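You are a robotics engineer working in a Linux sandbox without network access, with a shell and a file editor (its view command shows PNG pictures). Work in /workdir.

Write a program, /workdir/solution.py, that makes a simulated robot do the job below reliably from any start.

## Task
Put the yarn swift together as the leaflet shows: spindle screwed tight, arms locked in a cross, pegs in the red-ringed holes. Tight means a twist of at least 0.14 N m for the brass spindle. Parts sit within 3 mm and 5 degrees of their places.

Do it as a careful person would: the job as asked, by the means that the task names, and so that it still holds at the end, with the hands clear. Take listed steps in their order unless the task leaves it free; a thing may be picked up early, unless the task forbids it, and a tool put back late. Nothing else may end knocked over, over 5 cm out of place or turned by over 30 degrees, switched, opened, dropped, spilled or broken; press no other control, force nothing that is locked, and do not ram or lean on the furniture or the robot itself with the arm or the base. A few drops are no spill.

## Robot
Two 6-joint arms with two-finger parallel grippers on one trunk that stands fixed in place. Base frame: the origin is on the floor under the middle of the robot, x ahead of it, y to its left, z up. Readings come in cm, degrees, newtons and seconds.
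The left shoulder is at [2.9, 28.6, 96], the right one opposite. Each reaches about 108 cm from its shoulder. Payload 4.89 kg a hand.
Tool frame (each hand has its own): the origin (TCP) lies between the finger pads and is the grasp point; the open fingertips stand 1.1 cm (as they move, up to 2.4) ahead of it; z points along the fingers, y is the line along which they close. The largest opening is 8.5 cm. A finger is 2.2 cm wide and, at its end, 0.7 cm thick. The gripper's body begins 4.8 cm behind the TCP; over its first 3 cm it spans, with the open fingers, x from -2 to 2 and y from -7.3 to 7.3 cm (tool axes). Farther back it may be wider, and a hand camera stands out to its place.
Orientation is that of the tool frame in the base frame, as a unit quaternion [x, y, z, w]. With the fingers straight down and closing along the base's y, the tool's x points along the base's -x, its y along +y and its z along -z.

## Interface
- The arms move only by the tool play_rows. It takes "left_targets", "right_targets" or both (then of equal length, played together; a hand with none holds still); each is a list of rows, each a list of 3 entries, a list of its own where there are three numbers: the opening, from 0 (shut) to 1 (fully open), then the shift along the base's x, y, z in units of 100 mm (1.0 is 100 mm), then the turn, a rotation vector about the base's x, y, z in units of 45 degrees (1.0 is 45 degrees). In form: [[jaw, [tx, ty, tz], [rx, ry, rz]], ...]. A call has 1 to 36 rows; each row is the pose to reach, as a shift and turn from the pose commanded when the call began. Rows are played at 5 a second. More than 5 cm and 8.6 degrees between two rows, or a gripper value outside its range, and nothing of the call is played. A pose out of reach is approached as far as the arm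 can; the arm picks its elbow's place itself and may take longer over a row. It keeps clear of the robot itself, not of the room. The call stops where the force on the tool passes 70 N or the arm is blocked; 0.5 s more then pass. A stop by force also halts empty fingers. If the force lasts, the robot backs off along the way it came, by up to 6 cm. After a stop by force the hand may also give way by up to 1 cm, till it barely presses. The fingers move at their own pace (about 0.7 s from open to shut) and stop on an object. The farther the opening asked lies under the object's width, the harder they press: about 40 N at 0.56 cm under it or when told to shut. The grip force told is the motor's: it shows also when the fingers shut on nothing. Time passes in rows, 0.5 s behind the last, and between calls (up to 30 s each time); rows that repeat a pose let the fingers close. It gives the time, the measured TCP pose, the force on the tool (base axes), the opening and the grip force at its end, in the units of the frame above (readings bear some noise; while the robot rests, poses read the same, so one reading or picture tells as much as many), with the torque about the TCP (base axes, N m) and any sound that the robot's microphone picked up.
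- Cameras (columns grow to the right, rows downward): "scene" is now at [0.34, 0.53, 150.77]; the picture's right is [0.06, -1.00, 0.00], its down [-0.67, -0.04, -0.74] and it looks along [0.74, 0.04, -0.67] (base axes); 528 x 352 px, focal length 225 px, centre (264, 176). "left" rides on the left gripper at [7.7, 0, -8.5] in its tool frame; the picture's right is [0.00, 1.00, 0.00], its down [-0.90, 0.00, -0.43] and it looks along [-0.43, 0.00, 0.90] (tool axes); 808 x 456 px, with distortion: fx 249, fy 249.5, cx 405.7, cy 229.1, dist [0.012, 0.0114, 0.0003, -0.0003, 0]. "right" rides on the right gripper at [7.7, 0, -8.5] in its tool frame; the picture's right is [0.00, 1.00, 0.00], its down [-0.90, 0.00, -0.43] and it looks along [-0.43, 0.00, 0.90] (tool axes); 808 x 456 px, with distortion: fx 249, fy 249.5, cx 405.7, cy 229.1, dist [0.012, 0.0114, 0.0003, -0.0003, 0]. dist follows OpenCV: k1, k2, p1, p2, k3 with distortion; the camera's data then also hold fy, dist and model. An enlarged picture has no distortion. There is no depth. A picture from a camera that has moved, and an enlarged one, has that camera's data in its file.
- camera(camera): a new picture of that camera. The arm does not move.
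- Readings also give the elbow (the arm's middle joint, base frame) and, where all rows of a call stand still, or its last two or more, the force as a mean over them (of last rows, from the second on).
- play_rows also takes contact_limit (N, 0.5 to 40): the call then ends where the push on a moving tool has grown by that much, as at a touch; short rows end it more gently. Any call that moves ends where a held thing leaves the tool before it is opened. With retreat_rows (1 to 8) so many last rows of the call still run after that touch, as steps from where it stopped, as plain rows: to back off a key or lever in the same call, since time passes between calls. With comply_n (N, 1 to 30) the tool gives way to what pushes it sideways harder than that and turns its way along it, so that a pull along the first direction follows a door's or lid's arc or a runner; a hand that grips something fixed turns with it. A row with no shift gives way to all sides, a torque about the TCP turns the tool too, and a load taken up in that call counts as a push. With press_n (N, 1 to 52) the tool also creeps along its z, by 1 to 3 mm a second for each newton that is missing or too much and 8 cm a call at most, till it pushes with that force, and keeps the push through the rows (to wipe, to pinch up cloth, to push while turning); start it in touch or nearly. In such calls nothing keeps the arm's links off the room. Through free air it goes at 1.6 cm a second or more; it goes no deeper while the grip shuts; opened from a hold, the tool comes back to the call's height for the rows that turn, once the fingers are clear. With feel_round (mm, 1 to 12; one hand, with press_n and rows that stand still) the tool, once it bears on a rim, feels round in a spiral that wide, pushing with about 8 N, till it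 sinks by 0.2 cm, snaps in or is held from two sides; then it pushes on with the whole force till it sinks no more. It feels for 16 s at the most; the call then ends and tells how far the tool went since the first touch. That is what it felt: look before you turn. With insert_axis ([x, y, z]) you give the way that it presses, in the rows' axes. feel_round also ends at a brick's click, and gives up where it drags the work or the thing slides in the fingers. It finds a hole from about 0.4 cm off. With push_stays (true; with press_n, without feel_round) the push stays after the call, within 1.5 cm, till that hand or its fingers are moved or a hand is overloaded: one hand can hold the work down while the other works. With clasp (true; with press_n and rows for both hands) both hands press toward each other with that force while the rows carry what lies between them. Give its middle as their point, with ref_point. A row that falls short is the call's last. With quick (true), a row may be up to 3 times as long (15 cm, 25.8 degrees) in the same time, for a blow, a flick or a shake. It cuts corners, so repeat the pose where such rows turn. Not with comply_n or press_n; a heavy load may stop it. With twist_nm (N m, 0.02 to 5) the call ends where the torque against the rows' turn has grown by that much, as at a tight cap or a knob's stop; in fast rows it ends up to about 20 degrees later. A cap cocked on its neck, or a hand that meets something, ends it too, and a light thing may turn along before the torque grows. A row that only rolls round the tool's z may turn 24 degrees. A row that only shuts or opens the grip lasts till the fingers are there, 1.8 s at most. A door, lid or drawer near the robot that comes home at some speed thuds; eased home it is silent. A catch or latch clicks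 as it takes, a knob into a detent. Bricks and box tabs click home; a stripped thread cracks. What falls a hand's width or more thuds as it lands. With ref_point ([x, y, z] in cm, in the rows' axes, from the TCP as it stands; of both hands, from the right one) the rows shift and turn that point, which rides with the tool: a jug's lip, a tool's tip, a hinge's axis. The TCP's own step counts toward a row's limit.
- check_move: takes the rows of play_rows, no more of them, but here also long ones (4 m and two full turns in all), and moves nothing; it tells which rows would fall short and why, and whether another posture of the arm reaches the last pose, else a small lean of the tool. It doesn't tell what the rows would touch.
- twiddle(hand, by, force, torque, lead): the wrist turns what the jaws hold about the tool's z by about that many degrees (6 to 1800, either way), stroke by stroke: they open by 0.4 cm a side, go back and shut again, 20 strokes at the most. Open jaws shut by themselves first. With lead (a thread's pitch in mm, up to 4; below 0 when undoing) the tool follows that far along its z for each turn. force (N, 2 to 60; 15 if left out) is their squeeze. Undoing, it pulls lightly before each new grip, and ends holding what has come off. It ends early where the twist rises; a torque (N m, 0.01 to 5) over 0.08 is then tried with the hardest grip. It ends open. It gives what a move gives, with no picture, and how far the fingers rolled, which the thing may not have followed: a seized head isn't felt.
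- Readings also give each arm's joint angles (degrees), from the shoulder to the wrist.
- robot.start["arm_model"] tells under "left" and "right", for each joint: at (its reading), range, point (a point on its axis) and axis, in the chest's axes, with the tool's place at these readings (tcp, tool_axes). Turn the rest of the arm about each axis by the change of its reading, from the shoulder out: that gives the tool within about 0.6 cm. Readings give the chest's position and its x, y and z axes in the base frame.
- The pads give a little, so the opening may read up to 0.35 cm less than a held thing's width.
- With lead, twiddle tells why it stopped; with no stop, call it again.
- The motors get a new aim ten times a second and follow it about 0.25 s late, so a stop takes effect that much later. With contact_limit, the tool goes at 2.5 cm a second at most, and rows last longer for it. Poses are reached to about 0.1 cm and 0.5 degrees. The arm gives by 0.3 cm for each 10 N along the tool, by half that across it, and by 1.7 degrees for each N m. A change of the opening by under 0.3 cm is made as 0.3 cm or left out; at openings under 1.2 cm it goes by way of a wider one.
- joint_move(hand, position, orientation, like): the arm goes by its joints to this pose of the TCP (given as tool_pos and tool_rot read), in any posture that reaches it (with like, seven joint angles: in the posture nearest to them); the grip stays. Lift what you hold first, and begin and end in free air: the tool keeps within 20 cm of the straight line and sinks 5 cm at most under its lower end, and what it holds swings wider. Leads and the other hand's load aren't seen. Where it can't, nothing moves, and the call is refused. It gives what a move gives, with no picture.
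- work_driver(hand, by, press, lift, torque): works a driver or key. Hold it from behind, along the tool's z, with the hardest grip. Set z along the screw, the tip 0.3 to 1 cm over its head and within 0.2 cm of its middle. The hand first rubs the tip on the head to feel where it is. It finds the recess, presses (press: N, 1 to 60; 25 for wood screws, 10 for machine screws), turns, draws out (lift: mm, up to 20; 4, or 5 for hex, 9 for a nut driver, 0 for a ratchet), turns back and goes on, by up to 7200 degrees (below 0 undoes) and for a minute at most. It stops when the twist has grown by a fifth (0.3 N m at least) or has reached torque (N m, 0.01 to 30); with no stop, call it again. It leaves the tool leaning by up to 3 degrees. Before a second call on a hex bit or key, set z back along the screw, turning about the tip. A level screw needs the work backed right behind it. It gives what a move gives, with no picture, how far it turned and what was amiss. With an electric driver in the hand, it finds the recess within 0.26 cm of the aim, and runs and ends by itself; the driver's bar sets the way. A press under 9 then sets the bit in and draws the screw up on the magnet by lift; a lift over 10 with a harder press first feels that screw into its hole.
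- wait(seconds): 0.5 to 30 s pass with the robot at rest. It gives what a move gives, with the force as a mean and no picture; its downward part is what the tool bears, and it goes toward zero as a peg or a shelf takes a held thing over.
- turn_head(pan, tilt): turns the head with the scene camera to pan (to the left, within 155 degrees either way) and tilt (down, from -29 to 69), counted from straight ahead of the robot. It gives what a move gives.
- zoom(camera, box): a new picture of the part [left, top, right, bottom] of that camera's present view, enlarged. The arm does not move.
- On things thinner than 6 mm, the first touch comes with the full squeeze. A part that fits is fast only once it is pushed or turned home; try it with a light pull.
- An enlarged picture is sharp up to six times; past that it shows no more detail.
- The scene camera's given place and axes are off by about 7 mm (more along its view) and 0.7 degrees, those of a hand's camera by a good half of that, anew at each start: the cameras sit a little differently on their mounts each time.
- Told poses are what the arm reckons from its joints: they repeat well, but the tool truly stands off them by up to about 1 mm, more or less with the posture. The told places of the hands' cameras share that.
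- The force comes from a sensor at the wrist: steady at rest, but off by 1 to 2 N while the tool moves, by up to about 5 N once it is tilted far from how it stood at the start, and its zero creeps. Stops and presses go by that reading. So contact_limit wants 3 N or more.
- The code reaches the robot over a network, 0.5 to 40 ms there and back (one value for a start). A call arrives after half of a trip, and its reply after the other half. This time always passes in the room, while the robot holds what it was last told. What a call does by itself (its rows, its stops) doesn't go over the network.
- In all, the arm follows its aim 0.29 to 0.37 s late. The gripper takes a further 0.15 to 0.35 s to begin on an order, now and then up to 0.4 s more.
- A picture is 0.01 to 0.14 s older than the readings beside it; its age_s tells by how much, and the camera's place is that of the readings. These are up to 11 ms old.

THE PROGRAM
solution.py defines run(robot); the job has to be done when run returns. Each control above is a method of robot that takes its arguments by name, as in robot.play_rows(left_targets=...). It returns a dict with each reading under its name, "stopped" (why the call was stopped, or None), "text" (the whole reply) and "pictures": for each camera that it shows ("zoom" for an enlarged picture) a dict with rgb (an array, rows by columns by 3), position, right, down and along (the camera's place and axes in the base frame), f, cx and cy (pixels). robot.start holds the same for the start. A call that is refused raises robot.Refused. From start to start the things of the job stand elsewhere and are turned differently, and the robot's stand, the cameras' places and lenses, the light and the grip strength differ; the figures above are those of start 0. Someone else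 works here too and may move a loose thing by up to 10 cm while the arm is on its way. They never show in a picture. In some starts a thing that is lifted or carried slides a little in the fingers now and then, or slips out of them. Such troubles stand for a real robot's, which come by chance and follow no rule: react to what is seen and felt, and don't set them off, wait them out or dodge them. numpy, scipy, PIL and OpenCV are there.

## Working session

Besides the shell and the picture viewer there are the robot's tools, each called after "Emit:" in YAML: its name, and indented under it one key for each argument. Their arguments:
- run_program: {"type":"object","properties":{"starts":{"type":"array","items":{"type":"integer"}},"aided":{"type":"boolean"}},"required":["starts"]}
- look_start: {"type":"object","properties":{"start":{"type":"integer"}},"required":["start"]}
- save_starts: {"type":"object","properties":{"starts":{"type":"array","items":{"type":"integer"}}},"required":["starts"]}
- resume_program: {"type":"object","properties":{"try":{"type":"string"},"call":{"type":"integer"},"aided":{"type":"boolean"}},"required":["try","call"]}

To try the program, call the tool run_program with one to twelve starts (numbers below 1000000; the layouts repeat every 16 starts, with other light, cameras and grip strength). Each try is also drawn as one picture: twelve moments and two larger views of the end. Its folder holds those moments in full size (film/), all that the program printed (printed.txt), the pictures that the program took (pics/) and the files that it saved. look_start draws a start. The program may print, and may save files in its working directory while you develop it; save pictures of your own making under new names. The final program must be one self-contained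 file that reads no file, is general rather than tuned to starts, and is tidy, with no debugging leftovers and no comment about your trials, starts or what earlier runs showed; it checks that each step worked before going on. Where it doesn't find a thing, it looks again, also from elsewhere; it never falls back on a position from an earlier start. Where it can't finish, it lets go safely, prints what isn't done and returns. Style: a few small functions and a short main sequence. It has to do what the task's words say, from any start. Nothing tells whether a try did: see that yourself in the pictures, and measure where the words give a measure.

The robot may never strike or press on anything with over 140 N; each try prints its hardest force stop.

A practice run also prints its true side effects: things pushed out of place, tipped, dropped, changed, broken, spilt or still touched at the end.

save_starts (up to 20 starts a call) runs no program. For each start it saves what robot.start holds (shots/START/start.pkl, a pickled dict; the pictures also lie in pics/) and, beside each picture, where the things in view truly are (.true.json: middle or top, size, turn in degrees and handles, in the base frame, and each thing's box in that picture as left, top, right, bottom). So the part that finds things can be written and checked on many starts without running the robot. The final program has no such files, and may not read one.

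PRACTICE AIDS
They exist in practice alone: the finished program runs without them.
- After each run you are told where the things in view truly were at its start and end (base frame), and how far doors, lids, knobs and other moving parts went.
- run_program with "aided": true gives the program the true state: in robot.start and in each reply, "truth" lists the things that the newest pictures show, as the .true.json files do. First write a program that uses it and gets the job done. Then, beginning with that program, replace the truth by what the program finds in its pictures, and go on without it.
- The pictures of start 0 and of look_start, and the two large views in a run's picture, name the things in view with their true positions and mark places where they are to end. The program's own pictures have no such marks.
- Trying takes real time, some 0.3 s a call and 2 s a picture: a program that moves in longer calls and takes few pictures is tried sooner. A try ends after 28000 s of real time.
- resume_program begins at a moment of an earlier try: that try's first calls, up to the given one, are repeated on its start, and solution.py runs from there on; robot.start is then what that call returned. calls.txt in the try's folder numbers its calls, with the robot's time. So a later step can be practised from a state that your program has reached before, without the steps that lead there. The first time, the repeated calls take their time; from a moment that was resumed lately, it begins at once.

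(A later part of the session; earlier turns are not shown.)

```bash
cd /workdir && wc -l src/*.py && cat src/a_core.py src/b_vision.py
```

```text
   90 src/a_core.py
  177 src/b_vision.py
  144 src/bb_parts.py
  189 src/c_hand.py
  197 src/d_bench.py
  185 src/e_grips.py
  208 src/f_steps.py
 1190 total
"""Assembles the yarn swift: spindle, bearing ring, pale arm, dark arm, four pegs.

Lengths are in cm and angles in degrees; a pose is a 4 x 4 matrix in the base frame.
"""
from contextlib import suppress
from dataclasses import dataclass
from functools import partial
from itertools import product

import cv2
import numpy as np
from scipy.optimize import least_squares
from scipy.spatial import cKDTree
from scipy.spatial.distance import cdist
from scipy.spatial.transform import Rotation

X, Y, Z = np.eye(3)
BENCH_GUESS = 75.0  # only aims the first looks; the height is then measured
FULL_OPENING = 8.5
FINGERTIP = 2.35  # ahead of the TCP when the fingers are nearly shut
SEEN = 0.3  # the agreement of edges from which a part counts as seen


class Failed(Exception):
    """A step did not work."""


# ---------------------------------------------------------------- geometry

def unit(v):
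    return v / (np.linalg.norm(v, axis=-1, keepdims=True) + 1e-12)


def pose(shift=(0, 0, 0), turn=(0, 0, 0)):
    """The pose (or poses) with this shift and this rotation vector."""
    shift, turn = np.broadcast_arrays(np.asarray(shift, float), np.asarray(turn, float))
    T = np.zeros(shift.shape[:-1] + (4, 4))
    T[..., :3, :3] = Rotation.from_rotvec(np.radians(turn)).as_matrix()
    T[..., :3, 3], T[..., 3, 3] = shift, 1
    return T


def frame(origin, z, x):
    """The pose with this z axis and its x axis as near to x as can be."""
    z = unit(z)
    y = unit(np.cross(z, x))
    return np.vstack([np.c_[np.cross(y, z), y, z, origin], [0, 0, 0, 1]])


def inv(T):
    return np.linalg.inv(T)


def at(T, point=(0, 0, 0)):
    """Where a point of this frame lies."""
    return np.asarray(point, float) @ T[:3, :3].T + T[:3, 3]


def turned(T, turn, about):
    return pose(about, turn) @ pose(-about) @ T


def raised(T, by):
    return pose(by * Z) @ T


def turn_between(A, B):
    return np.degrees(Rotation.from_matrix(B[:3, :3] @ A[:3, :3].T).as_rotvec())


def heading(angle):
    return np.array([np.cos(np.radians(angle)), np.sin(np.radians(angle)), 0])


def bearing(v):
    return np.degrees(np.arctan2(v[1], v[0]))


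def wrapped(angle, period=360):
    return (angle + period / 2) % period - period / 2


def angle_between(a, b):
    return np.degrees(np.arccos(np.clip(unit(a) @ unit(b), -1, 1)))


def gap(a, b):
    """The level distance between two points."""
    return np.hypot(*(a - b)[:2])


# ---------------------------------------------------------------- fitting edge models to pictures

def circle(radius, z, x=0.0, face=1, wall=0, count=32):
    """A rim about z as rows of point, tangent and the normals of the two faces that meet there."""
    out = np.array([heading(a) for a in (np.arange(count) + 0.5) * 360 / count])
    normals = [n for n in (0 * out + face * Z, wall * out) if n.any()]
    return np.stack([radius * out + [x, 0, z], np.cross(Z, out), normals[0], normals[-1]], 1)


def line(start, end, normals=(Z, Z), spacing=0.5):
    """A straight edge, in the same form."""
    start, way = np.array(start, float), np.subtract(end, start)
    count = int(np.linalg.norm(way) / spacing) + 1
    return np.array([[start + (i + 0.5) / count * way, unit(way), *normals] for i in range(count)])


class Shape:
    """The edges of a part: its creases, and the outline of its turned profile of (z, radius)."""

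    def __init__(self, creases, profile=None, spacing=0.2):
        self.creases, self.profile = np.concatenate(creases), profile
        if profile:
            self.profile = np.transpose(profile)
            z = np.arange(profile[0][0] + spacing / 2, profile[-1][0], spacing)
            slope = (np.interp(z + 0.05, *self.profile) - np.interp(z - 0.05, *self.profile)) / 0.1
            self.sides = np.array([(a, np.interp(a, *self.profile), b, side)
                                   for a, b in zip(z, slope) if abs(b) < 0.9 for side in (1, -1)]).T

    def edges(self, eye):
        """Points, tangents and visibility of the edges from these eye points (in the part's frame)."""
        points, tangents = (np.broadcast_to(self.creases[:, i], (len(eye), len(self.creases), 3)) for i in (0, 1))
        sight = eye[:, None] - points
        visible = np.maximum(*(np.einsum("hni,ni->hn", sight, self.creases[:, i]) for i in (2, 3))) > 0
        if self.profile is None:
            return points, tangents, visible
        z, radius, slope, side = self.sides
        level = eye * [1, 1, 0]
        cos = (radius + slope * (eye[:, 2:] - z)) / (np.linalg.norm(level, axis=1, keepdims=True) + 1e-9)
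        sin = side * np.sqrt(np.maximum(1 - cos ** 2, 0))
        out = cos[..., None] * unit(level)[:, None] + sin[..., None] * np.cross(Z, unit(level))[:, None]
        outline = radius[:, None] * out + z[:, None] * Z, slope[:, None] * out + Z, np.abs(cos) < 0.95
        return [np.concatenate(pair, 1) for pair in zip((points, tangents, visible), outline)]

    def hidden(self, points, eye):
        """Which points the turned body itself hides."""
        if self.profile is None:
            return np.zeros(len(points), bool)
        rays = points[:, None] + np.arange(0.2, 10, 0.2)[:, None] * unit(eye - points)[:, None]
        body = np.interp(rays[..., 2], *self.profile, left=0, right=0)
        return (np.hypot(rays[..., 0], rays[..., 1]) < body - 0.03).any(1)


class View:
    """A picture with its camera."""

    def __init__(self, picture, mount_error):
        self.told = camera_pose(picture)
        self.pose = self.told @ mount_error
        self.focal = np.array([picture["f"], picture.get("fy", picture["f"])])
        self.centre = np.array([picture["cx"], picture["cy"]]) - 0.5
        self.size = np.array(picture["rgb"].shape[1::-1])
        red, green, blue = np.log(np.float32(picture["rgb"]) + 25).transpose(2, 0, 1)
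        self.colour = np.dstack([(red + green + blue) / 3, 1.5 * (red - green), 1.2 * (green - blue)])
        self.smooth = cv2.GaussianBlur(self.colour, (0, 0), 0.9)
        self.fields = {}

    def project(self, points):
        seen = at(inv(self.pose), points)
        return seen[..., :2] / np.maximum(seen[..., 2:], 0.1) * self.focal + self.centre

    def inside(self, pixels):
        return ((pixels > 3) & (pixels < self.size - 4)).all(-1)

    def sample(self, pixels):
        """Brightness, red over green and green over blue at a two-way array of pixels."""
        return cv2.remap(self.smooth, np.float32(pixels), None, cv2.INTER_LINEAR, borderMode=cv2.BORDER_REPLICATE)

    def scale(self, point):
        """Pixels to the cm near a point."""
        return self.focal[0] / max(at(inv(self.pose), point)[2], 5)

    def field(self, level):
        """Edge directions (as doubled angles, of length 0 to 1) in the picture shrunk that many times."""
        if level not in self.fields:
            small = cv2.resize(self.colour, None, fx=1 / level, fy=1 / level, interpolation=cv2.INTER_AREA)
            small = cv2.GaussianBlur(small, (0, 0), 0.8)
            slope = (cv2.Sobel(small, cv2.CV_32F, 1, 0) + 1j * cv2.Sobel(small, cv2.CV_32F, 0, 1)) / 8
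            field = (slope ** 2).sum(2) / ((np.abs(slope) ** 2).sum(2) + 0.035 ** 2)
            self.fields[level] = cv2.GaussianBlur(np.dstack([field.real, field.imag]), (0, 0), 0.7) @ [1, 1j]
        return self.fields[level]

    def trace(self, shape, poses):
        """For each pose: the shape's edge points, their pixels, their normals there, and which show."""
        back = inv(poses)
        points, tangents, visible = shape.edges(back[:, :3, :3] @ at(self.pose) + back[:, :3, 3])
        placed = inv(self.pose) @ poses
        seen = points @ placed[:, :3, :3].transpose(0, 2, 1) + placed[:, None, :3, 3]
        ways = tangents @ placed[:, :3, :3].transpose(0, 2, 1)
        flat = seen[..., :2] / np.maximum(seen[..., 2:], 0.1)
        pixels = flat * self.focal + self.centre
        normals = unit(ways[..., :2] - flat * ways[..., 2:])[..., ::-1] * [1, -1]
        return points, pixels, normals, visible & self.inside(pixels)

    def match(self, shape, poses, tolerance):
        """For each pose: the summed agreement of the picture's edges with the shape's, and their number."""
        _, pixels, normals, shown = self.trace(shape, poses)
        level = int(np.clip(round(tolerance * self.scale(np.median(poses[:, :3, 3], 0))), 1, 24))
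        field = self.field(level)
        cells = np.clip((pixels + 0.5) / level, 0, np.array(field.shape[::-1]) - 1).astype(int)
        agreement = (field[cells[..., 1], cells[..., 0]] * (normals @ [1, -1j]) ** 2).real
        return np.array([(agreement * shown).sum(1), shown.sum(1)])

    def measure(self, shape, T, reach):
        """Finds the picture's edge across each shown model edge, within that many pixels."""
        points, pixels, normals, shown = (a[0] for a in self.trace(shape, T[None]))
        shown = shown & ~shape.hidden(points, at(inv(T), at(self.pose)))
        points, pixels, normals = points[shown], pixels[shown], normals[shown]
        if not shown.any():
            return points, pixels, normals, np.zeros(0)
        steps = np.arange(-reach - 1, reach + 1.1, 0.5)
        across = pixels[:, None] + steps[:, None] * normals[:, None]
        along = (normals[:, ::-1] * [1, -1])[:, None]
        colours = sum(self.sample(across + k * along) for k in (-1.5, 0, 1.5)) / 3
        slope = np.linalg.norm(colours[:, 2:] - colours[:, :-2], axis=2)
        left, peak, right, steps = slope[:, :-2], slope[:, 1:-1], slope[:, 2:], steps[2:-2]
        merit = peak * (peak >= np.maximum(left, right)) / (1 + (steps / reach) ** 2)
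        best = np.arange(len(points)), merit.argmax(1)
        fine = 0.25 * (right - left)[best] / np.maximum((2 * peak - left - right)[best], 1e-6)
        weight = merit[best] ** 2 / (merit[best] ** 2 + 0.012 ** 2)
        return points, pixels + (steps[best[1]] + np.clip(fine, -0.25, 0.25))[:, None] * normals, normals, weight


def agreement(shape, views, poses, tolerance):
    """How well each pose agrees with the views, from 0 to 1."""
    chunks = np.array_split(poses, len(poses) // 1500 + 1)
    total, count = sum(np.hstack([view.match(shape, chunk, tolerance) for chunk in chunks]) for view in views)
    return total / (count + 0.1 * len(shape.creases) + 10)


def locate(shape, views, guess, spread, axes=None):
    """Fits a shape to views. Returns its pose and how well that agrees with them.

    spread bounds the three shifts and three turns from the guess, in the frame axes.
    """
    views = [view for view in views if view.trace(shape, guess[None])[3].any()]
    if not views:
        return guess, 0.0
    axes = pose(at(guess)) if axes is None else axes
    spread, rng = np.array(spread, float), np.random.default_rng(0)

    def moved(change):
        return axes @ pose(change[..., :3], change[..., 3:]) @ inv(axes) @ guess

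    changes, width = rng.uniform(-1, 1, (3000, 6)) * spread, spread / 4
    for tolerance in np.geomspace(max(spread[:3].max() / 7, 0.06), 0.03, 5):
        best = changes[np.argsort(-agreement(shape, views, moved(changes), tolerance))[:25]]
        scatter = rng.normal(size=(800, 6)) * width * rng.uniform(0.1, 1, (800, 1))
        changes, width = np.clip(np.r_[best, np.repeat(best, 32, 0) + scatter], -spread, spread), width / 1.8
    change = best[0]
    for reach in (6, 4, 3, 2.5, 2.5):
        found = [view.measure(shape, moved(change), reach) for view in views]
        weights = np.concatenate([f[3] for f in found])
        if len(weights) < 15:
            return guess, 0.0

        def misses(c):
            return np.concatenate([((v.project(at(moved(c), f[0])) - f[1]) * f[2]).sum(1) for v, f in zip(views, found)])

        for _ in range(4):
            miss = misses(change)
            slopes = np.transpose([misses(change + 1e-4 * e) - miss for e in np.diag(spread)]) / 1e-4
            trust = slopes.T * weights / (1 + (4 * miss / reach) ** 2)
            pull = 9 * change / np.maximum(spread, 1e-9)
            change = change - spread * np.linalg.solve(trust @ slopes + 9 * np.eye(6), trust @ miss + pull)
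    return moved(change), agreement(shape, views, moved(change)[None], 0.05)[0]
```

```bash
cd /workdir && cat src/bb_parts.py src/c_hand.py
```

```text
# ---------------------------------------------------------------- the parts

ARM_HALF, RED_HOLE = np.array([18.0, 1.6, 0.9]), 12.5
PEG_TIP, PEG_HEAD, PEG_TOP = -1.6, 7.7, 8.48
STUB_TIP, KNOB_HALF, PIN_TOP = -1.6, 0.8, 4.6
KNOB_WIDTH, PIN_WIDTH = 2.8, 0.9
BOSS_HEIGHT = 3.0
SPINDLE_PROFILE = [(STUB_TIP, 0.29), (-1.4, 0.385), (-0.81, 0.385), (-0.8, 1.4), (0.8, 1.4), (0.81, 0.45), (4.45, 0.45),
                   (PIN_TOP, 0.3)]
PEG_PROFILE = [(PEG_TIP, 0.35), (-1.5, 0.44), (-0.01, 0.44), (0, 0.77), (0.6, 0.77), (1.35, 0.675), (6.55, 0.675),
               (7.45, 0.85), (7.95, 0.85), (PEG_TOP, 0.5)]


def turned_body(profile):
    """Points on a turned profile of (z, radius)."""
    heights, radii = np.transpose(profile)
    heights = np.union1d(heights, np.arange(heights[0], heights[-1], 1.0))
    return np.concatenate([circle(r, z, count=int(8 * r) + 5)[:, 0]
                           for z, r in zip(heights, np.interp(heights, *np.transpose(profile)))])


def box_body(half):
    return np.array(list(product(*(np.linspace(-h, h, int(2 * h) + 1) for h in half))))


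def red_ring(x, z):
    return [circle(radius, z, x, count=count) for radius, count in ((0.51, 16), (0.75, 16), (1.15, 20))]


def arm_shape(notch_up):
    length, side, top = ARM_HALF
    floor, notch = 0 if notch_up else top, 1.65
    creases = [circle(0.5, floor, count=40)]
    for s in (1, -1):
        creases += [circle(0.51, top, s * x, count=12) for x in (9, 16)] + red_ring(s * RED_HOLE, top)
        creases += [line((s * notch, y, top), (s * length, y, top), spacing=0.6) for y in (side, -side)]
        creases += [line((-notch, s * side, floor), (notch, s * side, floor), spacing=0.3),
                    line((s * length, -side, top), (s * length, side, top))]
        if notch_up:
            creases.append(line((s * notch, -side, top), (s * notch, side, top)))
    return Shape(creases)


@dataclass(eq=False)
class Part:
    """A kind of part, in a frame whose z points up once it is fitted."""

    name: str
    shape: Shape
    body: np.ndarray  # points on its surface
    spot: tuple  # a point that stands out, weights of View.sample's channels, a radius on it and one beside it
    rest: tuple  # how it lies about: turn, height of the origin, step in which to try its heading
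    tilt: float = 5.0  # how far it may lean as it rests
    slants: tuple = (0,)  # how it may slope where it has fallen
    seat: float = 0.0  # height of the origin over the boss, once fitted
    seen: float = SEEN  # higher where other straight edges can pass for it

    def middle(self, T):
        return at(T, self.body.mean(0))


UP, FLAT = (0, 0, 0), (0, -90, 0)
BOSS, BOSS_HOLE = Shape([circle(0.43, 0), circle(1.82, 0)]), Shape([circle(0.43, 0, count=48)])
RED_RING, RED_RIM = Shape(red_ring(0, 0) * 2), Shape([circle(1.15, 0, count=64)])
FOOT = Part("foot", Shape([circle(0.43, 0), circle(1.82, 0), circle(6.65, -1, count=48), circle(7.14, -1.42, count=48)]),
            turned_body([(-3, 7.4), (-1.9, 7.4), (-1, 6.7), (-0.99, 4.5), (0, 1.8)]), ((0, 0, -1), (0, 1, 0), 5, 9),
            (UP, BOSS_HEIGHT, 360), tilt=0)
BLOCK = Part("block", Shape([circle(0.43, 0.7, count=16)] + [
    line(2.33 * heading(a) + 0.7 * Z, 2.33 * heading(a + 90) + 0.7 * Z, spacing=0.25) for a in (45, 135, 225, 315)]),
    box_body((1.65, 1.65, 0.7)), ((0, 0, 0.7), (1, 1, 0), 1.2, 2.8), (UP, 0.7, 6), tilt=0)
SPINDLE = Part("spindle", Shape(
    [circle(1.265, KNOB_HALF), circle(1.265, -KNOB_HALF, face=-1), circle(1.355, 0.73, wall=1, face=0),
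     circle(1.355, -0.73, wall=1, face=0), circle(0.3, PIN_TOP, count=16), circle(0.45, PIN_TOP - 0.15, wall=1, count=16),
     circle(0.29, STUB_TIP, face=-1, wall=1, count=16)], SPINDLE_PROFILE),
    turned_body(SPINDLE_PROFILE), ((0, 0, 0), (0, 0.3, 1), 0.6, 2.2), (FLAT, 1.4, 10),
    tilt=25, slants=(-20, 10, 40, 75), seat=0.8)
RING = Part("bearing ring", Shape(
    [circle(0.48, 0.4), circle(1.72, 0.4), circle(1.8, 0.32, wall=1), circle(1.8, -0.33, face=0, wall=1)]),
    turned_body([(-0.4, 1.8), (0.4, 1.8)]), ((0, 0, 0.4), (1, 0, -1), 1.2, 2.6), (UP, 1.0, 360),
    tilt=25, seat=2.0)
PALE, DARK = (Part(name, arm_shape(notch_up), box_body(ARM_HALF), ((RED_HOLE, 0, ARM_HALF[2]), (0, 1, -1), 0.95, 1.4),
                   (UP, ARM_HALF[2], 1.5), slants=(-18, -12, -6, 0, 6, 12, 18), seat=3.3)
              for name, notch_up in (("pale arm", True), ("dark arm", False)))
PEG_RIMS = [circle(0.5, PEG_TOP, count=16), circle(0.85, 7.95, wall=1, count=24), circle(0.77, 0, face=-1, wall=1, count=24)]
PEG = Part("peg", Shape(PEG_RIMS, PEG_PROFILE[3:]), turned_body(PEG_PROFILE), (PEG_HEAD * Z, (0, 1, 0.7), 0.45, 1.4),
           (UP, 1.8, 360), tilt=3, seat=4.2, seen=0.42)
LYING_PEG = Part("peg", Shape(PEG_RIMS + [circle(0.44, -1.5, face=-1, wall=1, count=24)], PEG_PROFILE), PEG.body,
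                 PEG.spot, (FLAT, 0.8, 4), tilt=12, slants=(-15, 0, 15, 30), seat=4.2, seen=0.42)


# ---------------------------------------------------------------- finding parts

def spots(part, view, height, count=14):
    """The points at this height where the view looks most like the part's spot."""
    x, y, step = *at(view.pose)[:2], 0.2
    grid = np.stack(np.meshgrid(np.arange(x - 20, x + 40, step), np.arange(y - 40, y + 40, step), height), -1)[:, :, 0]
    pixels = view.project(grid)
    tint = cv2.GaussianBlur(view.sample(pixels) @ np.float32(part.spot[1]), (0, 0), 0.7)
    inner, outer = (np.sort([np.roll(tint, np.round(radius / step * heading(a)[:2]).astype(int), (0, 1))
                             for a in range(0, 360, 30)], 0) for radius in part.spot[2:])
    contrast = cv2.GaussianBlur(inner[:6].mean(0) - outer[3:9].mean(0), (0, 0), 1) * view.inside(pixels)
    peaks = (contrast == cv2.dilate(contrast, np.ones((5, 5)))) & (contrast > 0.03)
    return grid[peaks][np.argsort(-contrast[peaks])[:count]]


def guesses(part, view, floor, slants):
    """Rough poses of a part, one for each of its spots in a view."""
    turn, height, step = part.rest
    turns = pose(turn=np.outer(np.arange(0, 360, step), Z))[:, None] @ pose(turn=np.outer(slants, Y))
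    turns = turns.reshape(-1, 4, 4) @ pose(turn=turn) @ pose(-np.array(part.spot[0]))
    for spot in spots(part, view, floor + height + at(pose(turn=turn), part.spot[0])[2]):
        poses = pose(spot) @ turns
        yield poses[agreement(part.shape, [view], poses, 0.25).argmax()]


def is_pale(views, T):
    """Whether the wood of the arm at T is much lighter than its red rings."""
    rings = np.array([[x * X + r * heading(a) + ARM_HALF[2] * Z for x in (-RED_HOLE, RED_HOLE) for a in range(0, 360, 30)]
                      for r in (1.4, 0.95)])
    steps = []
    for view in views:
        pixels = view.project(at(T, rings))
        steps += list(np.subtract(*view.sample(pixels)[..., 0])[view.inside(pixels).all(0)])
    return np.median(steps or [0]) > 0.2


def apart(point, others, distance):
    return all(np.linalg.norm(point - other) > distance for other in others)


def search(part, views, floors, slants=(0,), count=1, wanted=lambda middle: True):
    """Poses, with their agreement, at which the views show a part resting at one of some heights; the best first."""
    fits = []
    for floor in floors:
        poses = [T for view in views for T in guesses(part, view, floor, slants) if wanted(part.middle(T))]
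        if part in (PALE, DARK):
            poses = [T for T in poses if is_pale(views, T) == (part is PALE)]
        near = []
        for guess in sorted(poses, key=lambda T: -agreement(part.shape, views, T[None], 0.25)[0]):
            if len(near) < count + 3 and apart(at(guess), [at(T) for T, _ in near], 1.5):
                near.append(locate(part.shape, views, guess, [0.8, 0.8, 0.8, part.tilt, part.tilt, 5]))
        fits += [(T, score) for T, score in near if score > part.seen]
    return sorted(fits, key=lambda fit: -fit[1])


# ---------------------------------------------------------------- hands

def camera_pose(picture):
    return frame(picture["position"], np.array(picture["along"]), np.array(picture["right"]))


def hand_boxes(opening):
    """One half of the hand as boxes (low and high corner), from the fingertip back to the camera."""
    w = opening / 2
    return np.array([[(-1.1, w, 0.3), (1.1, w + 0.8, FINGERTIP)], [(-1.1, w, -1.6), (1.1, w + 1.5, 0.3)],
                     [(-2, w, -4.8), (2, w + 3, -1.6)], [(-2, 0, -7.8), (2, 6.3 + w / 4, -4.8)],
                     [(-4, 0, -25), (4, 6.3, -7.8)], [(4, 0, -12.5), (10.5, 2.6, -6.3)]])


def corners(boxes):
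    half = np.array([corner for box in boxes for corner in product(*box.T)])
    return np.r_[half, half * [1, -1, 1]]


def clearance(T, opening, points):
    """The room between the hand at a pose and the nearest of some points."""
    seen, boxes = at(inv(T), points), hand_boxes(opening)
    seen = np.c_[seen[:, 0], np.abs(seen[:, 1]), seen[:, 2]][np.linalg.norm(seen, axis=1) < 22, None]
    outside = np.maximum(np.maximum(boxes[:, 0] - seen, seen - boxes[:, 1]), 0)
    return np.sqrt((outside ** 2).sum(2).min(initial=100))


def backed_off(T, by):
    """A tool pose drawn up by that much, in the plane of the finger pads."""
    way = Z - T[2, 1] * T[:3, 1]
    return pose(by * way / max(way[2], 0.5)) @ T


class Hand:
    """One arm with its gripper and its camera."""

    UPPER_ARM, FOREARM, OFFSET, WRIST, TOOL = 42.5, 39.2, 13.4, 10.0, 24.2

    def __init__(self, robot, side):
        self.robot, self.side, self.sign = robot, side, 1 if side == "left" else -1
        self.base = np.add(robot.start["chest position"], robot.start["arm_model"][side]["point"][0])
        self.read(robot.start)
        self.jaw = 1.0
        self.lens = robot.start["pictures"][side]
        self.mount, self.mount_error = inv(self.pose) @ camera_pose(self.lens), np.eye(4)
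        self.home = self.upright(self.base + [42, 10 * self.sign, 8])
        self.boss_level = None  # the height of the boss as this hand reckons it
        self.part = self.held = self.origin = None  # what it holds, its pose in the tool frame, its pose if put down

    def read(self, reply):
        self.pose = np.eye(4)
        self.pose[:3, :3] = Rotation.from_quat(reply[self.side + "_tool_rot"]).as_matrix()
        self.pose[:3, 3] = reply[self.side + "_tool_pos"]
        self.width = reply[self.side + "_gripper_width"]
        return reply

    def posture(self, T):
        """The reach to spare, the wrist's roll and the height of the forearm's end at a tool pose."""
        wrist = at(T, -self.TOOL * Z) - self.base
        swing = np.degrees(np.arcsin(self.OFFSET / max(np.hypot(*wrist[:2]), self.OFFSET)))
        across = heading(bearing(wrist) + self.sign * swing + 90)
        link = unit(np.cross(T[:3, 2], across))
        end = wrist - self.WRIST * link
        spare = self.UPPER_ARM + self.FOREARM - np.linalg.norm(end - (end @ across) * across)
        return spare, bearing([-link @ T[:3, 0], link @ T[:3, 1]]), end[2] + self.base[2]

    def outward(self, point):
        """The level direction in which the arm stretches to get to a point."""
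        way = point - self.base
        return heading(bearing(way) + self.sign * np.degrees(self.OFFSET / np.hypot(*way[:2])))

    def upright(self, point, roll=0):
        """Fingers down at a point; with no roll the camera is on the robot's side."""
        return frame(point, -Z, -heading(bearing(self.outward(point)) + roll))

    def drawn_in(self, T, spare=0.5):
        """The pose, drawn towards the shoulder until it is within reach."""
        for _ in range(3):
            T = pose(min(self.posture(T)[0] - spare, 0) * self.outward(at(T))) @ T
        return T

    def route(self, start, end, step=2.5):
        """Eased poses from one to another, within reach and turning the way that the wrist allows, and their turns."""
        shift, turn = at(end) - at(start), turn_between(start, end)
        for turn in (turn, turn - 360 * unit(turn)):
            count = int(np.hypot(np.linalg.norm(shift) / step, np.linalg.norm(turn) / 5)) + 3
            eased = np.r_[(1 - np.cos(np.linspace(0, np.pi, count))) / 2, 1]
            poses = [self.drawn_in(pose(f * shift) @ turned(start, f * turn, at(start)), 0.2) for f in eased]
            if np.linalg.norm(turn) < 20 or np.abs(np.diff([self.posture(T)[1] for T in poses])).max() < 180:
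                break
        return np.array(poses), np.outer(eased, turn)

    def play(self, shifts, turns, **options):
        """Plays shifts and turns from the present pose. Tells whether they were stopped."""
        rows = [[self.jaw, (s / 10).tolist(), (t / 45).tolist()] for s, t in zip(shifts, turns)]
        return bool(self.read(self.robot.play_rows(**{self.side + "_targets": rows}, **options))["stopped"])

    def stay(self, **options):
        return self.play(np.zeros((4, 3)), np.zeros((4, 3)), **options)

    def glide(self, T, step, **options):
        """Moves to a pose. Tells whether it was stopped."""
        poses, turns = self.route(self.pose, T, step)
        shifts = poses[:, :3, 3]
        shifts[0] = at(self.pose)
        for first in range(0, len(poses) - 1, 36):
            rows = slice(first + 1, first + 37)
            if self.play(shifts[rows] - shifts[first], turns[rows] - turns[first], **options):
                return True
        return False

    def off(self, T):
        return max(np.linalg.norm(at(T) - at(self.pose)), np.linalg.norm(turn_between(self.pose, T)) / 10)

    def go(self, T, within=0.3, **options):
        """Moves through free air, and once more if it ends farther off than that."""
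        for _ in range(2):
            if self.off(T) > within and self.glide(T, 2.0 if self.part else 2.8, **options):
                raise Failed(f"the {self.side} hand was stopped on its way")
        if self.off(T) > max(within, 0.6):
            raise Failed(f"the {self.side} hand does not get there")

    def touch(self, T, limit=4):
        """Moves slowly, and ends at a touch. Tells how far short it fell."""
        self.glide(T, 0.25, contact_limit=limit)
        return np.linalg.norm(at(T) - at(self.pose))

    def lower(self, T):
        """Brings a part down, giving way sideways where a bevel guides it. Tells whether it got there."""
        self.touch(T)
        for _ in range(3):
            if self.pose[2, 3] > T[2, 3] + 0.3:
                self.glide(raised(self.pose, T[2, 3] - self.pose[2, 3]), 0.15, contact_limit=4, comply_n=1.5)
        return self.pose[2, 3] <= T[2, 3] + 0.3

    def open_to(self, width):
        self.jaw, self.part = min(width / FULL_OPENING, 1.0), None
        if abs(self.width - width) > 0.3:
            self.stay()

    def grip(self, part, held, width):
        """Shuts the fingers, and makes sure by their width that they hold the part."""
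        self.jaw = 0.0
        self.stay()
        if abs(self.width - width) > 0.35:
            self.open_to(max(self.width, width) + 1.2)
            raise Failed(f"the fingers did not close on the {part.name}")
        self.part, self.held, self.origin = part, held, self.pose @ held

    def look(self, points):
        """An enlarged picture of these points."""
        lens, size = self.lens, np.array(self.lens["rgb"].shape[1::-1])
        seen = at(inv(self.pose @ self.mount @ self.mount_error), points)
        pixels = seen[:, :2] / np.maximum(seen[:, 2:], 1) * lens["f"] + [lens["cx"], lens["cy"]]
        low, high = (np.clip(p, 0, size * [1, 0.72]) for p in (pixels.min(0) - 15, pixels.max(0) + 15))
        half = size / 2 * np.clip(max((high - low) / size), 1 / 6, 0.8)
        middle = np.clip((low + high) / 2, half, size - half)
        box = [int(v) for v in np.r_[middle - half, middle + half]]
        return View(self.robot.zoom(camera=self.side, box=box)["pictures"]["zoom"], self.mount_error)

    def spot(self, shape, point, spread):
        """Where a picture shows a round, level shape that is expected near a point; or None."""
        T, score = locate(shape, [self.look(point + box_body((2 + spread[0] / 2, 2 + spread[1] / 2, 0)))], pose(point),
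                          [*spread, 0, 0, 0])
        return at(T) if score > SEEN else None

    def look_across(self, points):
        """A picture of far points, for which the hand only turns."""
        place = self.base + [49, -2 * self.sign, 14]
        way = points.mean(0) - place
        T = frame(place, way, np.cross(Z, way)) @ inv(self.mount)
        self.go(pose(place - at(T)) @ T, 1)
        return self.look(points)

    def hold(self, more_views=()):
        """Measures the part's pose in the fingers, where it can slide down and pivot between the pads."""
        shape, guess = self.part.shape, self.pose @ self.held
        slid = backed_off(self.pose, -1.7) @ self.held
        views = [self.look(np.r_[at(guess, self.part.body), at(slid, self.part.body) - 0.5 * Z]), *more_views]
        pads, way = self.pose @ pose(Z), at(guess) - at(slid)
        T, score = locate(shape, views, guess, [0.4, 0.1, 0.4, 0.7, 4, 0.7], pads)
        T, score = max((T, score + 0.1), locate(shape, views, guess, [2, 0.1, 2.5, 0.7, 25, 0.7], pads),
                       locate(shape, views, slid, [0.3, 0.1, 1.4, 0.7, 4, 0.7], frame(at(pads), way, np.cross(pads[:3, 1], way))),
                       key=lambda fit: fit[1])
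        if score < SEEN + 0.06 or self.width < 0.5:
            raise Failed(f"the {self.part.name} does not sit well in the fingers")
        return inv(self.pose) @ T
```

```bash
cd /workdir && cat src/d_bench.py src/e_grips.py
```

```text
# ---------------------------------------------------------------- the work place

STATIONS = [(80, 42), (80, 24), (82, 6)]
MORE_STATIONS = [(68, 48), (68, 26), (68, 4), (86, 56), (88, 30)]
LOOSE_KINDS = (SPINDLE, RING, PALE, DARK, PEG, LYING_PEG)
SEARCHED = (-28, -56, -6), (22, 56, 12)  # the box round the boss in which parts are looked for
LEDGES = np.arange(-1, 8, 1.2)  # heights over the mat at which a fallen part may rest
CALIBRATION_VIEWS = [  # back, aside, up, roll, lean outwards, lean sideways
    (12, 0, 20, -90, 0, 0), (8, 0, 11, -160, 0, 0), (8, 0, 11, -80, 0, 0), (8, 0, 11, 0, 0, 0), (8, 0, 11, 80, 0, 0),
    (8, 0, 11, 160, 0, 0), (5, 7, 10, 0, 10, 15), (4, 0, 10, 0, 25, 0), (5, -7, 10, 0, 10, -15)]


class Bench:
    """Both hands, and what they know of the things on the bench."""

    def __init__(self, robot):
        self.robot, self.hands = robot, [Hand(robot, "left"), Hand(robot, "right")]
        self.floor, self.boss = BENCH_GUESS, None
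        self.loose = []  # (part, pose) of what lies about
        self.fitted = {}  # poses of spindle, ring and arms on the foot
        self.tight = False
        self.pegged = set()  # numbers of the red holes that hold a peg
        self.solid = []  # points of the peg rack, and of whatever else the fingers have met
        self.mirages = []  # where a close look did not show the part that an overview had

    def other(self, hand):
        return self.hands[hand is self.hands[0]]

    def nearest(self, point):
        return min(self.hands, key=lambda hand: gap(hand.base, point))

    def seat(self, part, yaw=0, hand=None):
        """The pose of a part on the foot's axis."""
        return pose([*self.boss[:2], (hand.boss_level if hand else self.boss[2]) + part.seat], yaw * Z)

    def yaw(self, part):
        return bearing(self.fitted[part][:3, 0])

    def hole(self, number, hand=None):
        """The pose of a peg in one of the red holes."""
        return self.seat(PEG, self.yaw(PALE) + 90 * number, hand) @ pose(RED_HOLE * X)

    def things(self):
        foot = [] if self.boss is None else [(FOOT, pose(self.boss))]
        return foot + self.loose + list(self.fitted.items()) + [(PEG, self.hole(number)) for number in self.pegged]

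    def obstacles(self, without=None):
        bodies = [at(T, part.body) for part, T in self.things() if T is not without]
        return np.concatenate([np.zeros((1, 3)), *self.solid, *bodies])

    def move(self, hand, goal, alone=True):
        """Takes a hand and its load to a pose, no higher than it needs to pass over everything."""
        if alone:
            self.park(self.other(hand))
        stops, outline = [hand.pose, goal], corners(hand_boxes(hand.width))
        if hand.part:
            load = at(hand.held, hand.part.body)
            outline = np.r_[outline, load[::3]]
        if hand.part in (PALE, DARK):  # kept off the leaflet: drawn back first, and turned last
            overhang = max(at(hand.pose, load)[:, 0].max() - self.boss[0] - ARM_HALF[0], 0)
            swing = bearing(hand.outward(at(goal))) - bearing(hand.outward(at(hand.pose)))
            over = pose(at(goal), swing * Z) @ pose(-at(hand.pose)) @ hand.pose
            stops[1:1] = [pose(-overhang * X) @ hand.pose, hand.drawn_in(over)]
        swept = np.concatenate([at(T, outline) - T[2, 3] * Z for ends in zip(stops, stops[1:]) for T in hand.route(*ends)[0]])
        things = self.obstacles()
        pairs = cKDTree(swept[:, :2]).sparse_distance_matrix(cKDTree(things[:, :2]), 3.0, output_type="ndarray")
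        height = (things[pairs["j"], 2] - swept[pairs["i"], 2]).max(initial=self.floor + 2 - swept[:, 2].min())
        height += 3
        for T in stops:
            hand.go(hand.drawn_in(raised(T, height - T[2, 3])) if T[2, 3] < height else T)
        hand.go(goal, contact_limit=10)

    def park(self, hand):
        if gap(at(hand.pose), at(hand.home)) > 2:
            self.move(hand, hand.home, alone=False)

    def view_from(self, hand, T, points):
        """A picture from this pose, or from as much higher and nearer as things and reach demand."""
        things = self.obstacles()
        while clearance(hand.drawn_in(T), FULL_OPENING, things) < 3:
            T = raised(T, 1)
        hand.open_to(FULL_OPENING)
        self.move(hand, hand.drawn_in(T))
        return hand.look(points)

    def overview(self, hand, stations):
        views = []
        for x, y in stations:
            T = frame([x, y * hand.sign, self.floor + 25], -Z, -X)
            T = turned(T, -8 * Y, at(T))
            views.append(self.view_from(hand, T, at(T, box_body((12, 32, 0)) + 25 * Z)))
        return views

    def inspect(self, part, guess, spread, hand=None):
        """The pose of a part from two close views, or None where it is not there."""
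        body = at(guess, part.body)
        top = np.array([*body.mean(0)[:2], body[:, 2].max()])
        hand = hand or self.nearest(top)
        out = hand.outward(top)
        views = [self.view_from(hand, hand.upright(top - 5 * out + side * np.cross(Z, out) + 8 * Z), body)
                 for side in (4, -4)]
        ends = [guess] + [guess @ pose(8 * Z, 180 * X)] * (part is LYING_PEG)
        T, score = max((locate(part.shape, views, end, spread) for end in ends), key=lambda fit: fit[1])
        return T if score > part.seen else None

    def sits(self, part, seat, slack, hand=None):
        """Whether a close look shows a part upright and down in its seat. Foot and cross are noted anew."""
        T = self.inspect(part, seat, [0.8, 0.8, 1.0, 6, 6, 10], hand)
        if T is None or abs(T[2, 3] - seat[2, 3]) > slack or angle_between(T[:3, 2], Z) > 7:
            return False
        if part is not PEG:
            self.fitted[part], self.boss[:2] = T, at(T)[:2]
        return True

    def find_foot(self):
        views = []
        for stations, hand in product((STATIONS[2:], STATIONS[:2] + MORE_STATIONS), self.hands):
            views += self.overview(hand, stations)
            for T, _ in search(FOOT, views, [self.floor]):
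                self.boss = at(T)
                return
        raise Failed("the foot is not to be seen")

    def calibrate(self, hand):
        """Works out how a hand's camera really sits, from views of the hole in the boss from all round."""
        out = hand.outward(self.boss)
        across, sights = np.cross(Z, out), []
        for back, aside, up, roll, lean, sway in CALIBRATION_VIEWS:
            T = hand.upright(self.boss - back * out + aside * across + up * Z, roll)
            view = self.view_from(hand, turned(T, -lean * across - sway * out, at(T)), self.boss + box_body((2, 2, 0)))
            T, score = locate(BOSS, [view], pose(self.boss), [2, 2, 1.5, 0, 0, 0])
            if score > SEEN:
                T, _ = locate(BOSS_HOLE, [view], T, [0.1, 0.1, 0, 0, 0, 0])
                sights.append((view.told, unit(at(inv(view.pose), at(T)))))

        def misses(x):
            off = [np.cross(ray, at(inv(told @ pose(x[3:6], x[6:])), x[:3])) for told, ray in sights]
            return np.r_[np.ravel(off) / 0.02, x[3:] / 0.45]

        fit = least_squares(misses, np.r_[self.boss, np.zeros(6)], loss="soft_l1", f_scale=2)
        if (np.linalg.norm(fit.fun[:-6].reshape(-1, 3), axis=1) < 4).sum() < len(CALIBRATION_VIEWS) - 1:
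            raise Failed("the views of the foot do not agree")
        self.boss, hand.boss_level, hand.mount_error = fit.x[:3], fit.x[2], pose(fit.x[3:6], fit.x[6:])
        self.floor = hand.boss_level - BOSS_HEIGHT

    def follow_foot(self, views):
        """Notes where the foot stands now, and how the cross is turned."""
        for T, _ in search(FOOT, views, [self.floor])[:1]:
            self.boss[:2] = at(T)[:2]
        for part in self.fitted:
            self.fitted[part] = self.seat(part, self.yaw(part))
        if PALE in self.fitted:
            T, _ = locate(PALE.shape, views, self.fitted[PALE], [1, 1, 0.3, 0, 0, 90])
            self.turn_cross(wrapped(bearing(T[:3, 0]) + 90 * (not is_pale(views, T)) - self.yaw(PALE), 180))

    def turn_cross(self, by):
        for part in {PALE, DARK} & set(self.fitted):
            self.fitted[part] = self.seat(part, self.yaw(part) + by)

    def missing(self, part):
        """How many of a kind are neither fitted nor known to lie about."""
        known = [*self.fitted, *[PEG] * len(self.pegged), *(kind for kind, _ in self.loose)]
        return (4 if part.name == PEG.name else 1) - sum(kind.name == part.name for kind in known)

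    def vacant(self, part, middle):
        """Whether a part may lie there that has not been noted yet."""
        known = [kind.middle(T) for kind, T in self.things() if kind.name == part.name or kind is FOOT and part is BLOCK]
        inside = (np.clip(middle - self.boss, *SEARCHED) == middle - self.boss).all()
        return inside and apart(middle, known, 2.5) and apart(middle, self.mirages, 0.8)

    def gather(self, views, kinds, fallen=False):
        """Notes the missing parts that the views show best."""
        fits = []
        for part in filter(self.missing, kinds):
            rests = (self.floor + LEDGES, part.slants) if fallen else ([self.floor], (0,))
            fits += [(part, *fit) for fit in search(part, views, *rests, self.missing(part), partial(self.vacant, part))]
        for part, T, _ in sorted(fits, key=lambda fit: -fit[2]):
            if self.missing(part) and self.vacant(part, part.middle(T)):
                self.loose.insert(0 if fallen or part is LYING_PEG else len(self.loose), (part, T))
                if part is PEG and not fallen:
                    self.solid.append(at(pose(at(T) - 0.7 * Z), BLOCK.body))

    def survey(self):
        """Looks over the bench for the foot and for all that is not on it; if need be again, from elsewhere."""
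        views = [view for hand in self.hands for view in self.overview(hand, STATIONS)]
        self.follow_foot(views)
        self.pegged = {number for number in self.pegged if self.sits(PEG, self.hole(number), 1.1)}
        self.loose = []
        self.gather(views, (BLOCK, *LOOSE_KINDS))
        if self.missing(SPINDLE):
            self.sits(SPINDLE, raised(self.seat(SPINDLE), 0.4), 0.7)
        if any(map(self.missing, LOOSE_KINDS)):
            views += [view for hand in self.hands for view in self.overview(hand, MORE_STATIONS)]
            self.gather(views, LOOSE_KINDS)
            self.gather(views, LOOSE_KINDS, fallen=True)


# ---------------------------------------------------------------- taking and placing

def holds(points, pitches, depth, width):
    """Tool poses in a part's frame that close along its y with a point that far ahead of the TCP, and the width there.

    With no pitch the fingers point down and the camera is towards x; a pitch above zero lowers the camera.
    """
    return [(pose(point, pitch * Y) @ pose(turn=180 * X) @ pose(-depth * Z), width) for point in points for pitch in pitches]


@dataclass
class Grips:
    """The ways to take a kind of part."""

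    holds: list
    step: int  # in which they can go round the part's z
    skews: tuple = (0,)  # about the part's x, which the squeeze takes out
    shifting: tuple = ()  # more holds, good only for laying the part elsewhere


ARM_GRIPS = Grips(holds(np.outer((4.5, 6.5, 8.5, 10.5), -X), (0, -12, 12, -24), 1.6, 3.2), 180, (0, 5, -5, 10, -10))
GRIPS = {
    SPINDLE: Grips(holds([0 * Z], (90, 78, 102), 1.0, KNOB_WIDTH), 10,
                   shifting=holds([2.6 * Z, 3.6 * Z], (90, 78, 102, 45), 1.6, PIN_WIDTH)),
    RING: Grips(holds([0 * Z], (0, -12, -24), 1.8, 3.6), 15),
    PALE: ARM_GRIPS,
    DARK: ARM_GRIPS,
    PEG: Grips(holds([PEG_HEAD * Z], (0, 10, 18, 26, 32, 38), 0.3, 1.6), 15),
    LYING_PEG: Grips(holds([5 * Z], (35, 45, 55), 1.5, 1.4), 10,
                     shifting=holds([2.5 * Z, 5 * Z, 7.5 * Z], (70, 90, 110), 1.5, 1.5)),
}
HAND_BACK = corners(hand_boxes(0)[3:])
SPARE_OPENING, RELEASE = 1.0, 1.4
TRIAL_OFFSETS = [0 * X] * 2 + [0.08 * heading(angle) for angle in (0, 180, 90, 270, 45, 225, 135, 315)]


def strain(bench, hand, T, opening, things, least_room=0.4):
    """How awkward a tool pose is, for its lean, roll, reach and tight room."""
    lean = angle_between(T[:3, 2], -Z)
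    if lean > 58 or at(T, HAND_BACK)[:, 2].min() < bench.floor + 0.5:
        return np.inf
    spare, roll, forearm = hand.posture(T)
    spare = min(spare, hand.posture(raised(T, 5))[0])
    if spare < 0.5 or abs(roll) > 160 or forearm < bench.floor + 13:
        return np.inf
    room = clearance(T, opening, things)
    return (lean / 25) ** 2 + (roll / 150) ** 2 + 0.5 / spare + 1 / (room + 0.1) if room >= least_room else np.inf


def effort(bench, part, poses, hands):
    """How awkward the easiest grip is on a part at one of some poses, were nothing in the way."""
    return min(10, *(strain(bench, hand, T @ hold, width, np.zeros((1, 3))) + (hold[0, 3] / 8) ** 2
                     for T, (hold, width), hand in product(poses, GRIPS[part].holds, hands)))


def plan(bench, part, T, goals, hands, anyhow=False):
    """The easiest way to take a part at T and bring it to one of the goals, which are (cost, pose).

    Returns the hand, its pose for the grip, the part's pose in it, its width and the goal; or None.
    Taken anyhow, the camera may be on either side and the fingers may have to squeeze in.
    """
    grips, things, bottom = GRIPS[part], bench.obstacles(without=T), at(T, part.body)[:, 2].min()
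    choice, best, least = grips.holds, None, np.inf
    if anyhow:
        choice = [(hold @ pose(turn=side * Z), width) for hold, width in (*choice, *grips.shifting) for side in (0, 180)]
    for hand, (hold, width) in product(hands, choice):
        opening = width + SPARE_OPENING
        tips = corners(hand_boxes(opening)[:1])
        placing, goal = min(((cost + strain(bench, hand, goal @ hold, opening, things), goal) for cost, goal in goals),
                            key=lambda option: option[0])
        placing += (hold[0, 3] / 8) ** 2
        for spin, skew in product(range(0, 360, grips.step), grips.skews) if placing < least else ():
            aligned = T @ pose(turn=spin * Z) @ pose(turn=skew * X)
            lift = max(bottom + 0.12 - at(aligned @ hold, tips)[:, 2].min(), 0)
            tool = backed_off(aligned @ hold, lift)
            cost = placing + 3 * lift + abs(skew) / 8 + strain(bench, hand, tool, opening, things, 0 if anyhow else 0.4)
            if cost < least and lift < 0.8:
                best, least = (hand, tool, inv(tool) @ aligned, width, goal), cost
    return best


def free_places(bench, part, T, hands):
    """Goals on the mat before the foot, priced by how near other things lie and by how well these hands grip there."""
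    things, (turn, height, _) = bench.obstacles(without=T), part.rest
    goals = []
    for x, y, yaw in product((-14, -11), range(-24, 25, 4), (70, 100, -70, -100)):
        goal = pose(turn=yaw * Z) @ pose(turn=turn)
        goal = pose([bench.boss[0] + x, bench.boss[1] + y, bench.floor + height] - part.middle(goal) * [1, 1, 0]) @ goal
        room = cdist(at(goal, part.body)[:, :2], things[:, :2]).min()
        goals.append((10 / (room + 0.1) + effort(bench, part, [goal], hands), goal))
    return sorted(goals, key=lambda goal: goal[0])[:40]


def take(bench, part, T, hand, tool, held, width):
    """Grips the part at T after a last look, and lifts it."""
    hand.open_to(width + SPARE_OPENING)
    bench.move(hand, backed_off(tool, 5))
    now, score = locate(part.shape, [hand.look(at(T, part.body))], T, [0.8, 0.8, 0.05, 0, 0, 3 * (part.rest[2] < 360)])
    if score < part.seen:
        raise Failed(f"the {part.name} is no longer where it was")
    tool = now @ inv(T) @ tool
    hand.go(backed_off(tool, 3), 0.05)
    if hand.touch(tool, 5) > 0.4:
        bench.solid.append(at(hand.pose, corners(hand_boxes(hand.width)[:1])))
        raise Failed(f"something is in the way of the fingers at the {part.name}")
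    hand.grip(LYING_PEG if part is PEG else part, held, width)
    bench.loose.pop()
    hand.go(raised(hand.pose, 2.5))


def pick(bench, name, goals, hands):
    """Takes a loose part in a grip that suits one of the goals. Returns the hand and that goal."""
    index = next((i for i, (part, _) in enumerate(bench.loose) if part.name == name), None)
    if index is None:
        bench.mirages.clear()
        raise Failed(f"the {name} is not to be seen")
    part, guess = bench.loose[index]
    T = bench.inspect(part, guess, [1.2, 1.2, 0.8, part.tilt, part.tilt, 6])
    if T is None:
        bench.mirages.append(part.middle(guess))
        raise Failed(f"the {name} is no longer where it was")
    bench.loose = bench.loose[:index] + bench.loose[index + 1:] + [(part, T)]
    direct = plan(bench, part, T, goals, hands)
    way = direct or plan(bench, part, T, free_places(bench, part, T, hands), bench.hands, anyhow=True)
    if not way:
        raise Failed(f"no hand can take the {name}")
    hand, tool, held, width, goal = way
    take(bench, part, T, hand, tool, held, width)
    if not direct:
        hand.origin = goal
        raise Failed(f"the {name} has to be laid down for another grip")
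    hand.held = hand.hold()
    if np.linalg.norm(at(inv(hand.held)) - at(inv(held))) > 0.8:
        hand.touch(tool)
        let_go(hand)
        raise Failed(f"the {name} slid in the fingers")
    return hand, goal


def is_down(hand, goal):
    """Whether the lowered part has not just given in the fingers, nor a peg just tipped or turned the cross."""
    off = at(hand.pose @ hand.hold()) - at(goal)
    if np.linalg.norm(off) > 1.1 or off[2] > 0.55:
        return False
    if hand.part is not LYING_PEG:
        return True
    rim = hand.spot(RED_RIM, at(goal), (0.1, 0.1, 1.8))
    return rim is not None and rim[2] > goal[2, 3] - 0.5


def set_down(bench, hand, goal, rise, aim):
    """Lowers the held part to its goal from that far above, trying beside it where it sticks. Returns the goal.

    aim(bench, hand, goal) measures the goal and the hold anew, with the part held aside.
    """
    things = bench.obstacles()
    for offset in TRIAL_OFFSETS:
        above = raised(goal, rise) @ inv(hand.held)
        sides = [above @ pose(side * Y) for side in (4.5, -4.5)]
        bench.move(hand, hand.drawn_in(min(sides, key=lambda T: strain(bench, hand, T, hand.width, things))))
        goal = aim(bench, hand, goal)
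        tool = goal @ pose(offset) @ inv(hand.held)
        hand.go(raised(tool, rise), 0.02)
        if hand.lower(raised(tool, -0.1)) and is_down(hand, goal):
            return goal
        hand.go(raised(hand.pose, max(tool[2, 3] + rise - hand.pose[2, 3], 2.5)))
        hand.held = hand.hold()
    raise Failed(f"the {hand.part.name} does not go down into its place")


def let_go(hand):
    hand.open_to(hand.width + RELEASE)
    hand.go(hand.drawn_in(backed_off(hand.pose, 5), 0.3))


def put_back(bench, hand):
    """Lowers what the hand holds until it bears, if possible where it belongs, and lets go."""
    with suppress(Failed):
        hand.held = hand.hold()
    with suppress(Failed):
        bench.move(hand, hand.drawn_in(raised(hand.origin, 3) @ inv(hand.held)), alone=False)
    hand.lower(raised(hand.pose, bench.floor - 1.5 - at(hand.pose @ hand.held, hand.part.body)[:, 2].min()))
    let_go(hand)
```

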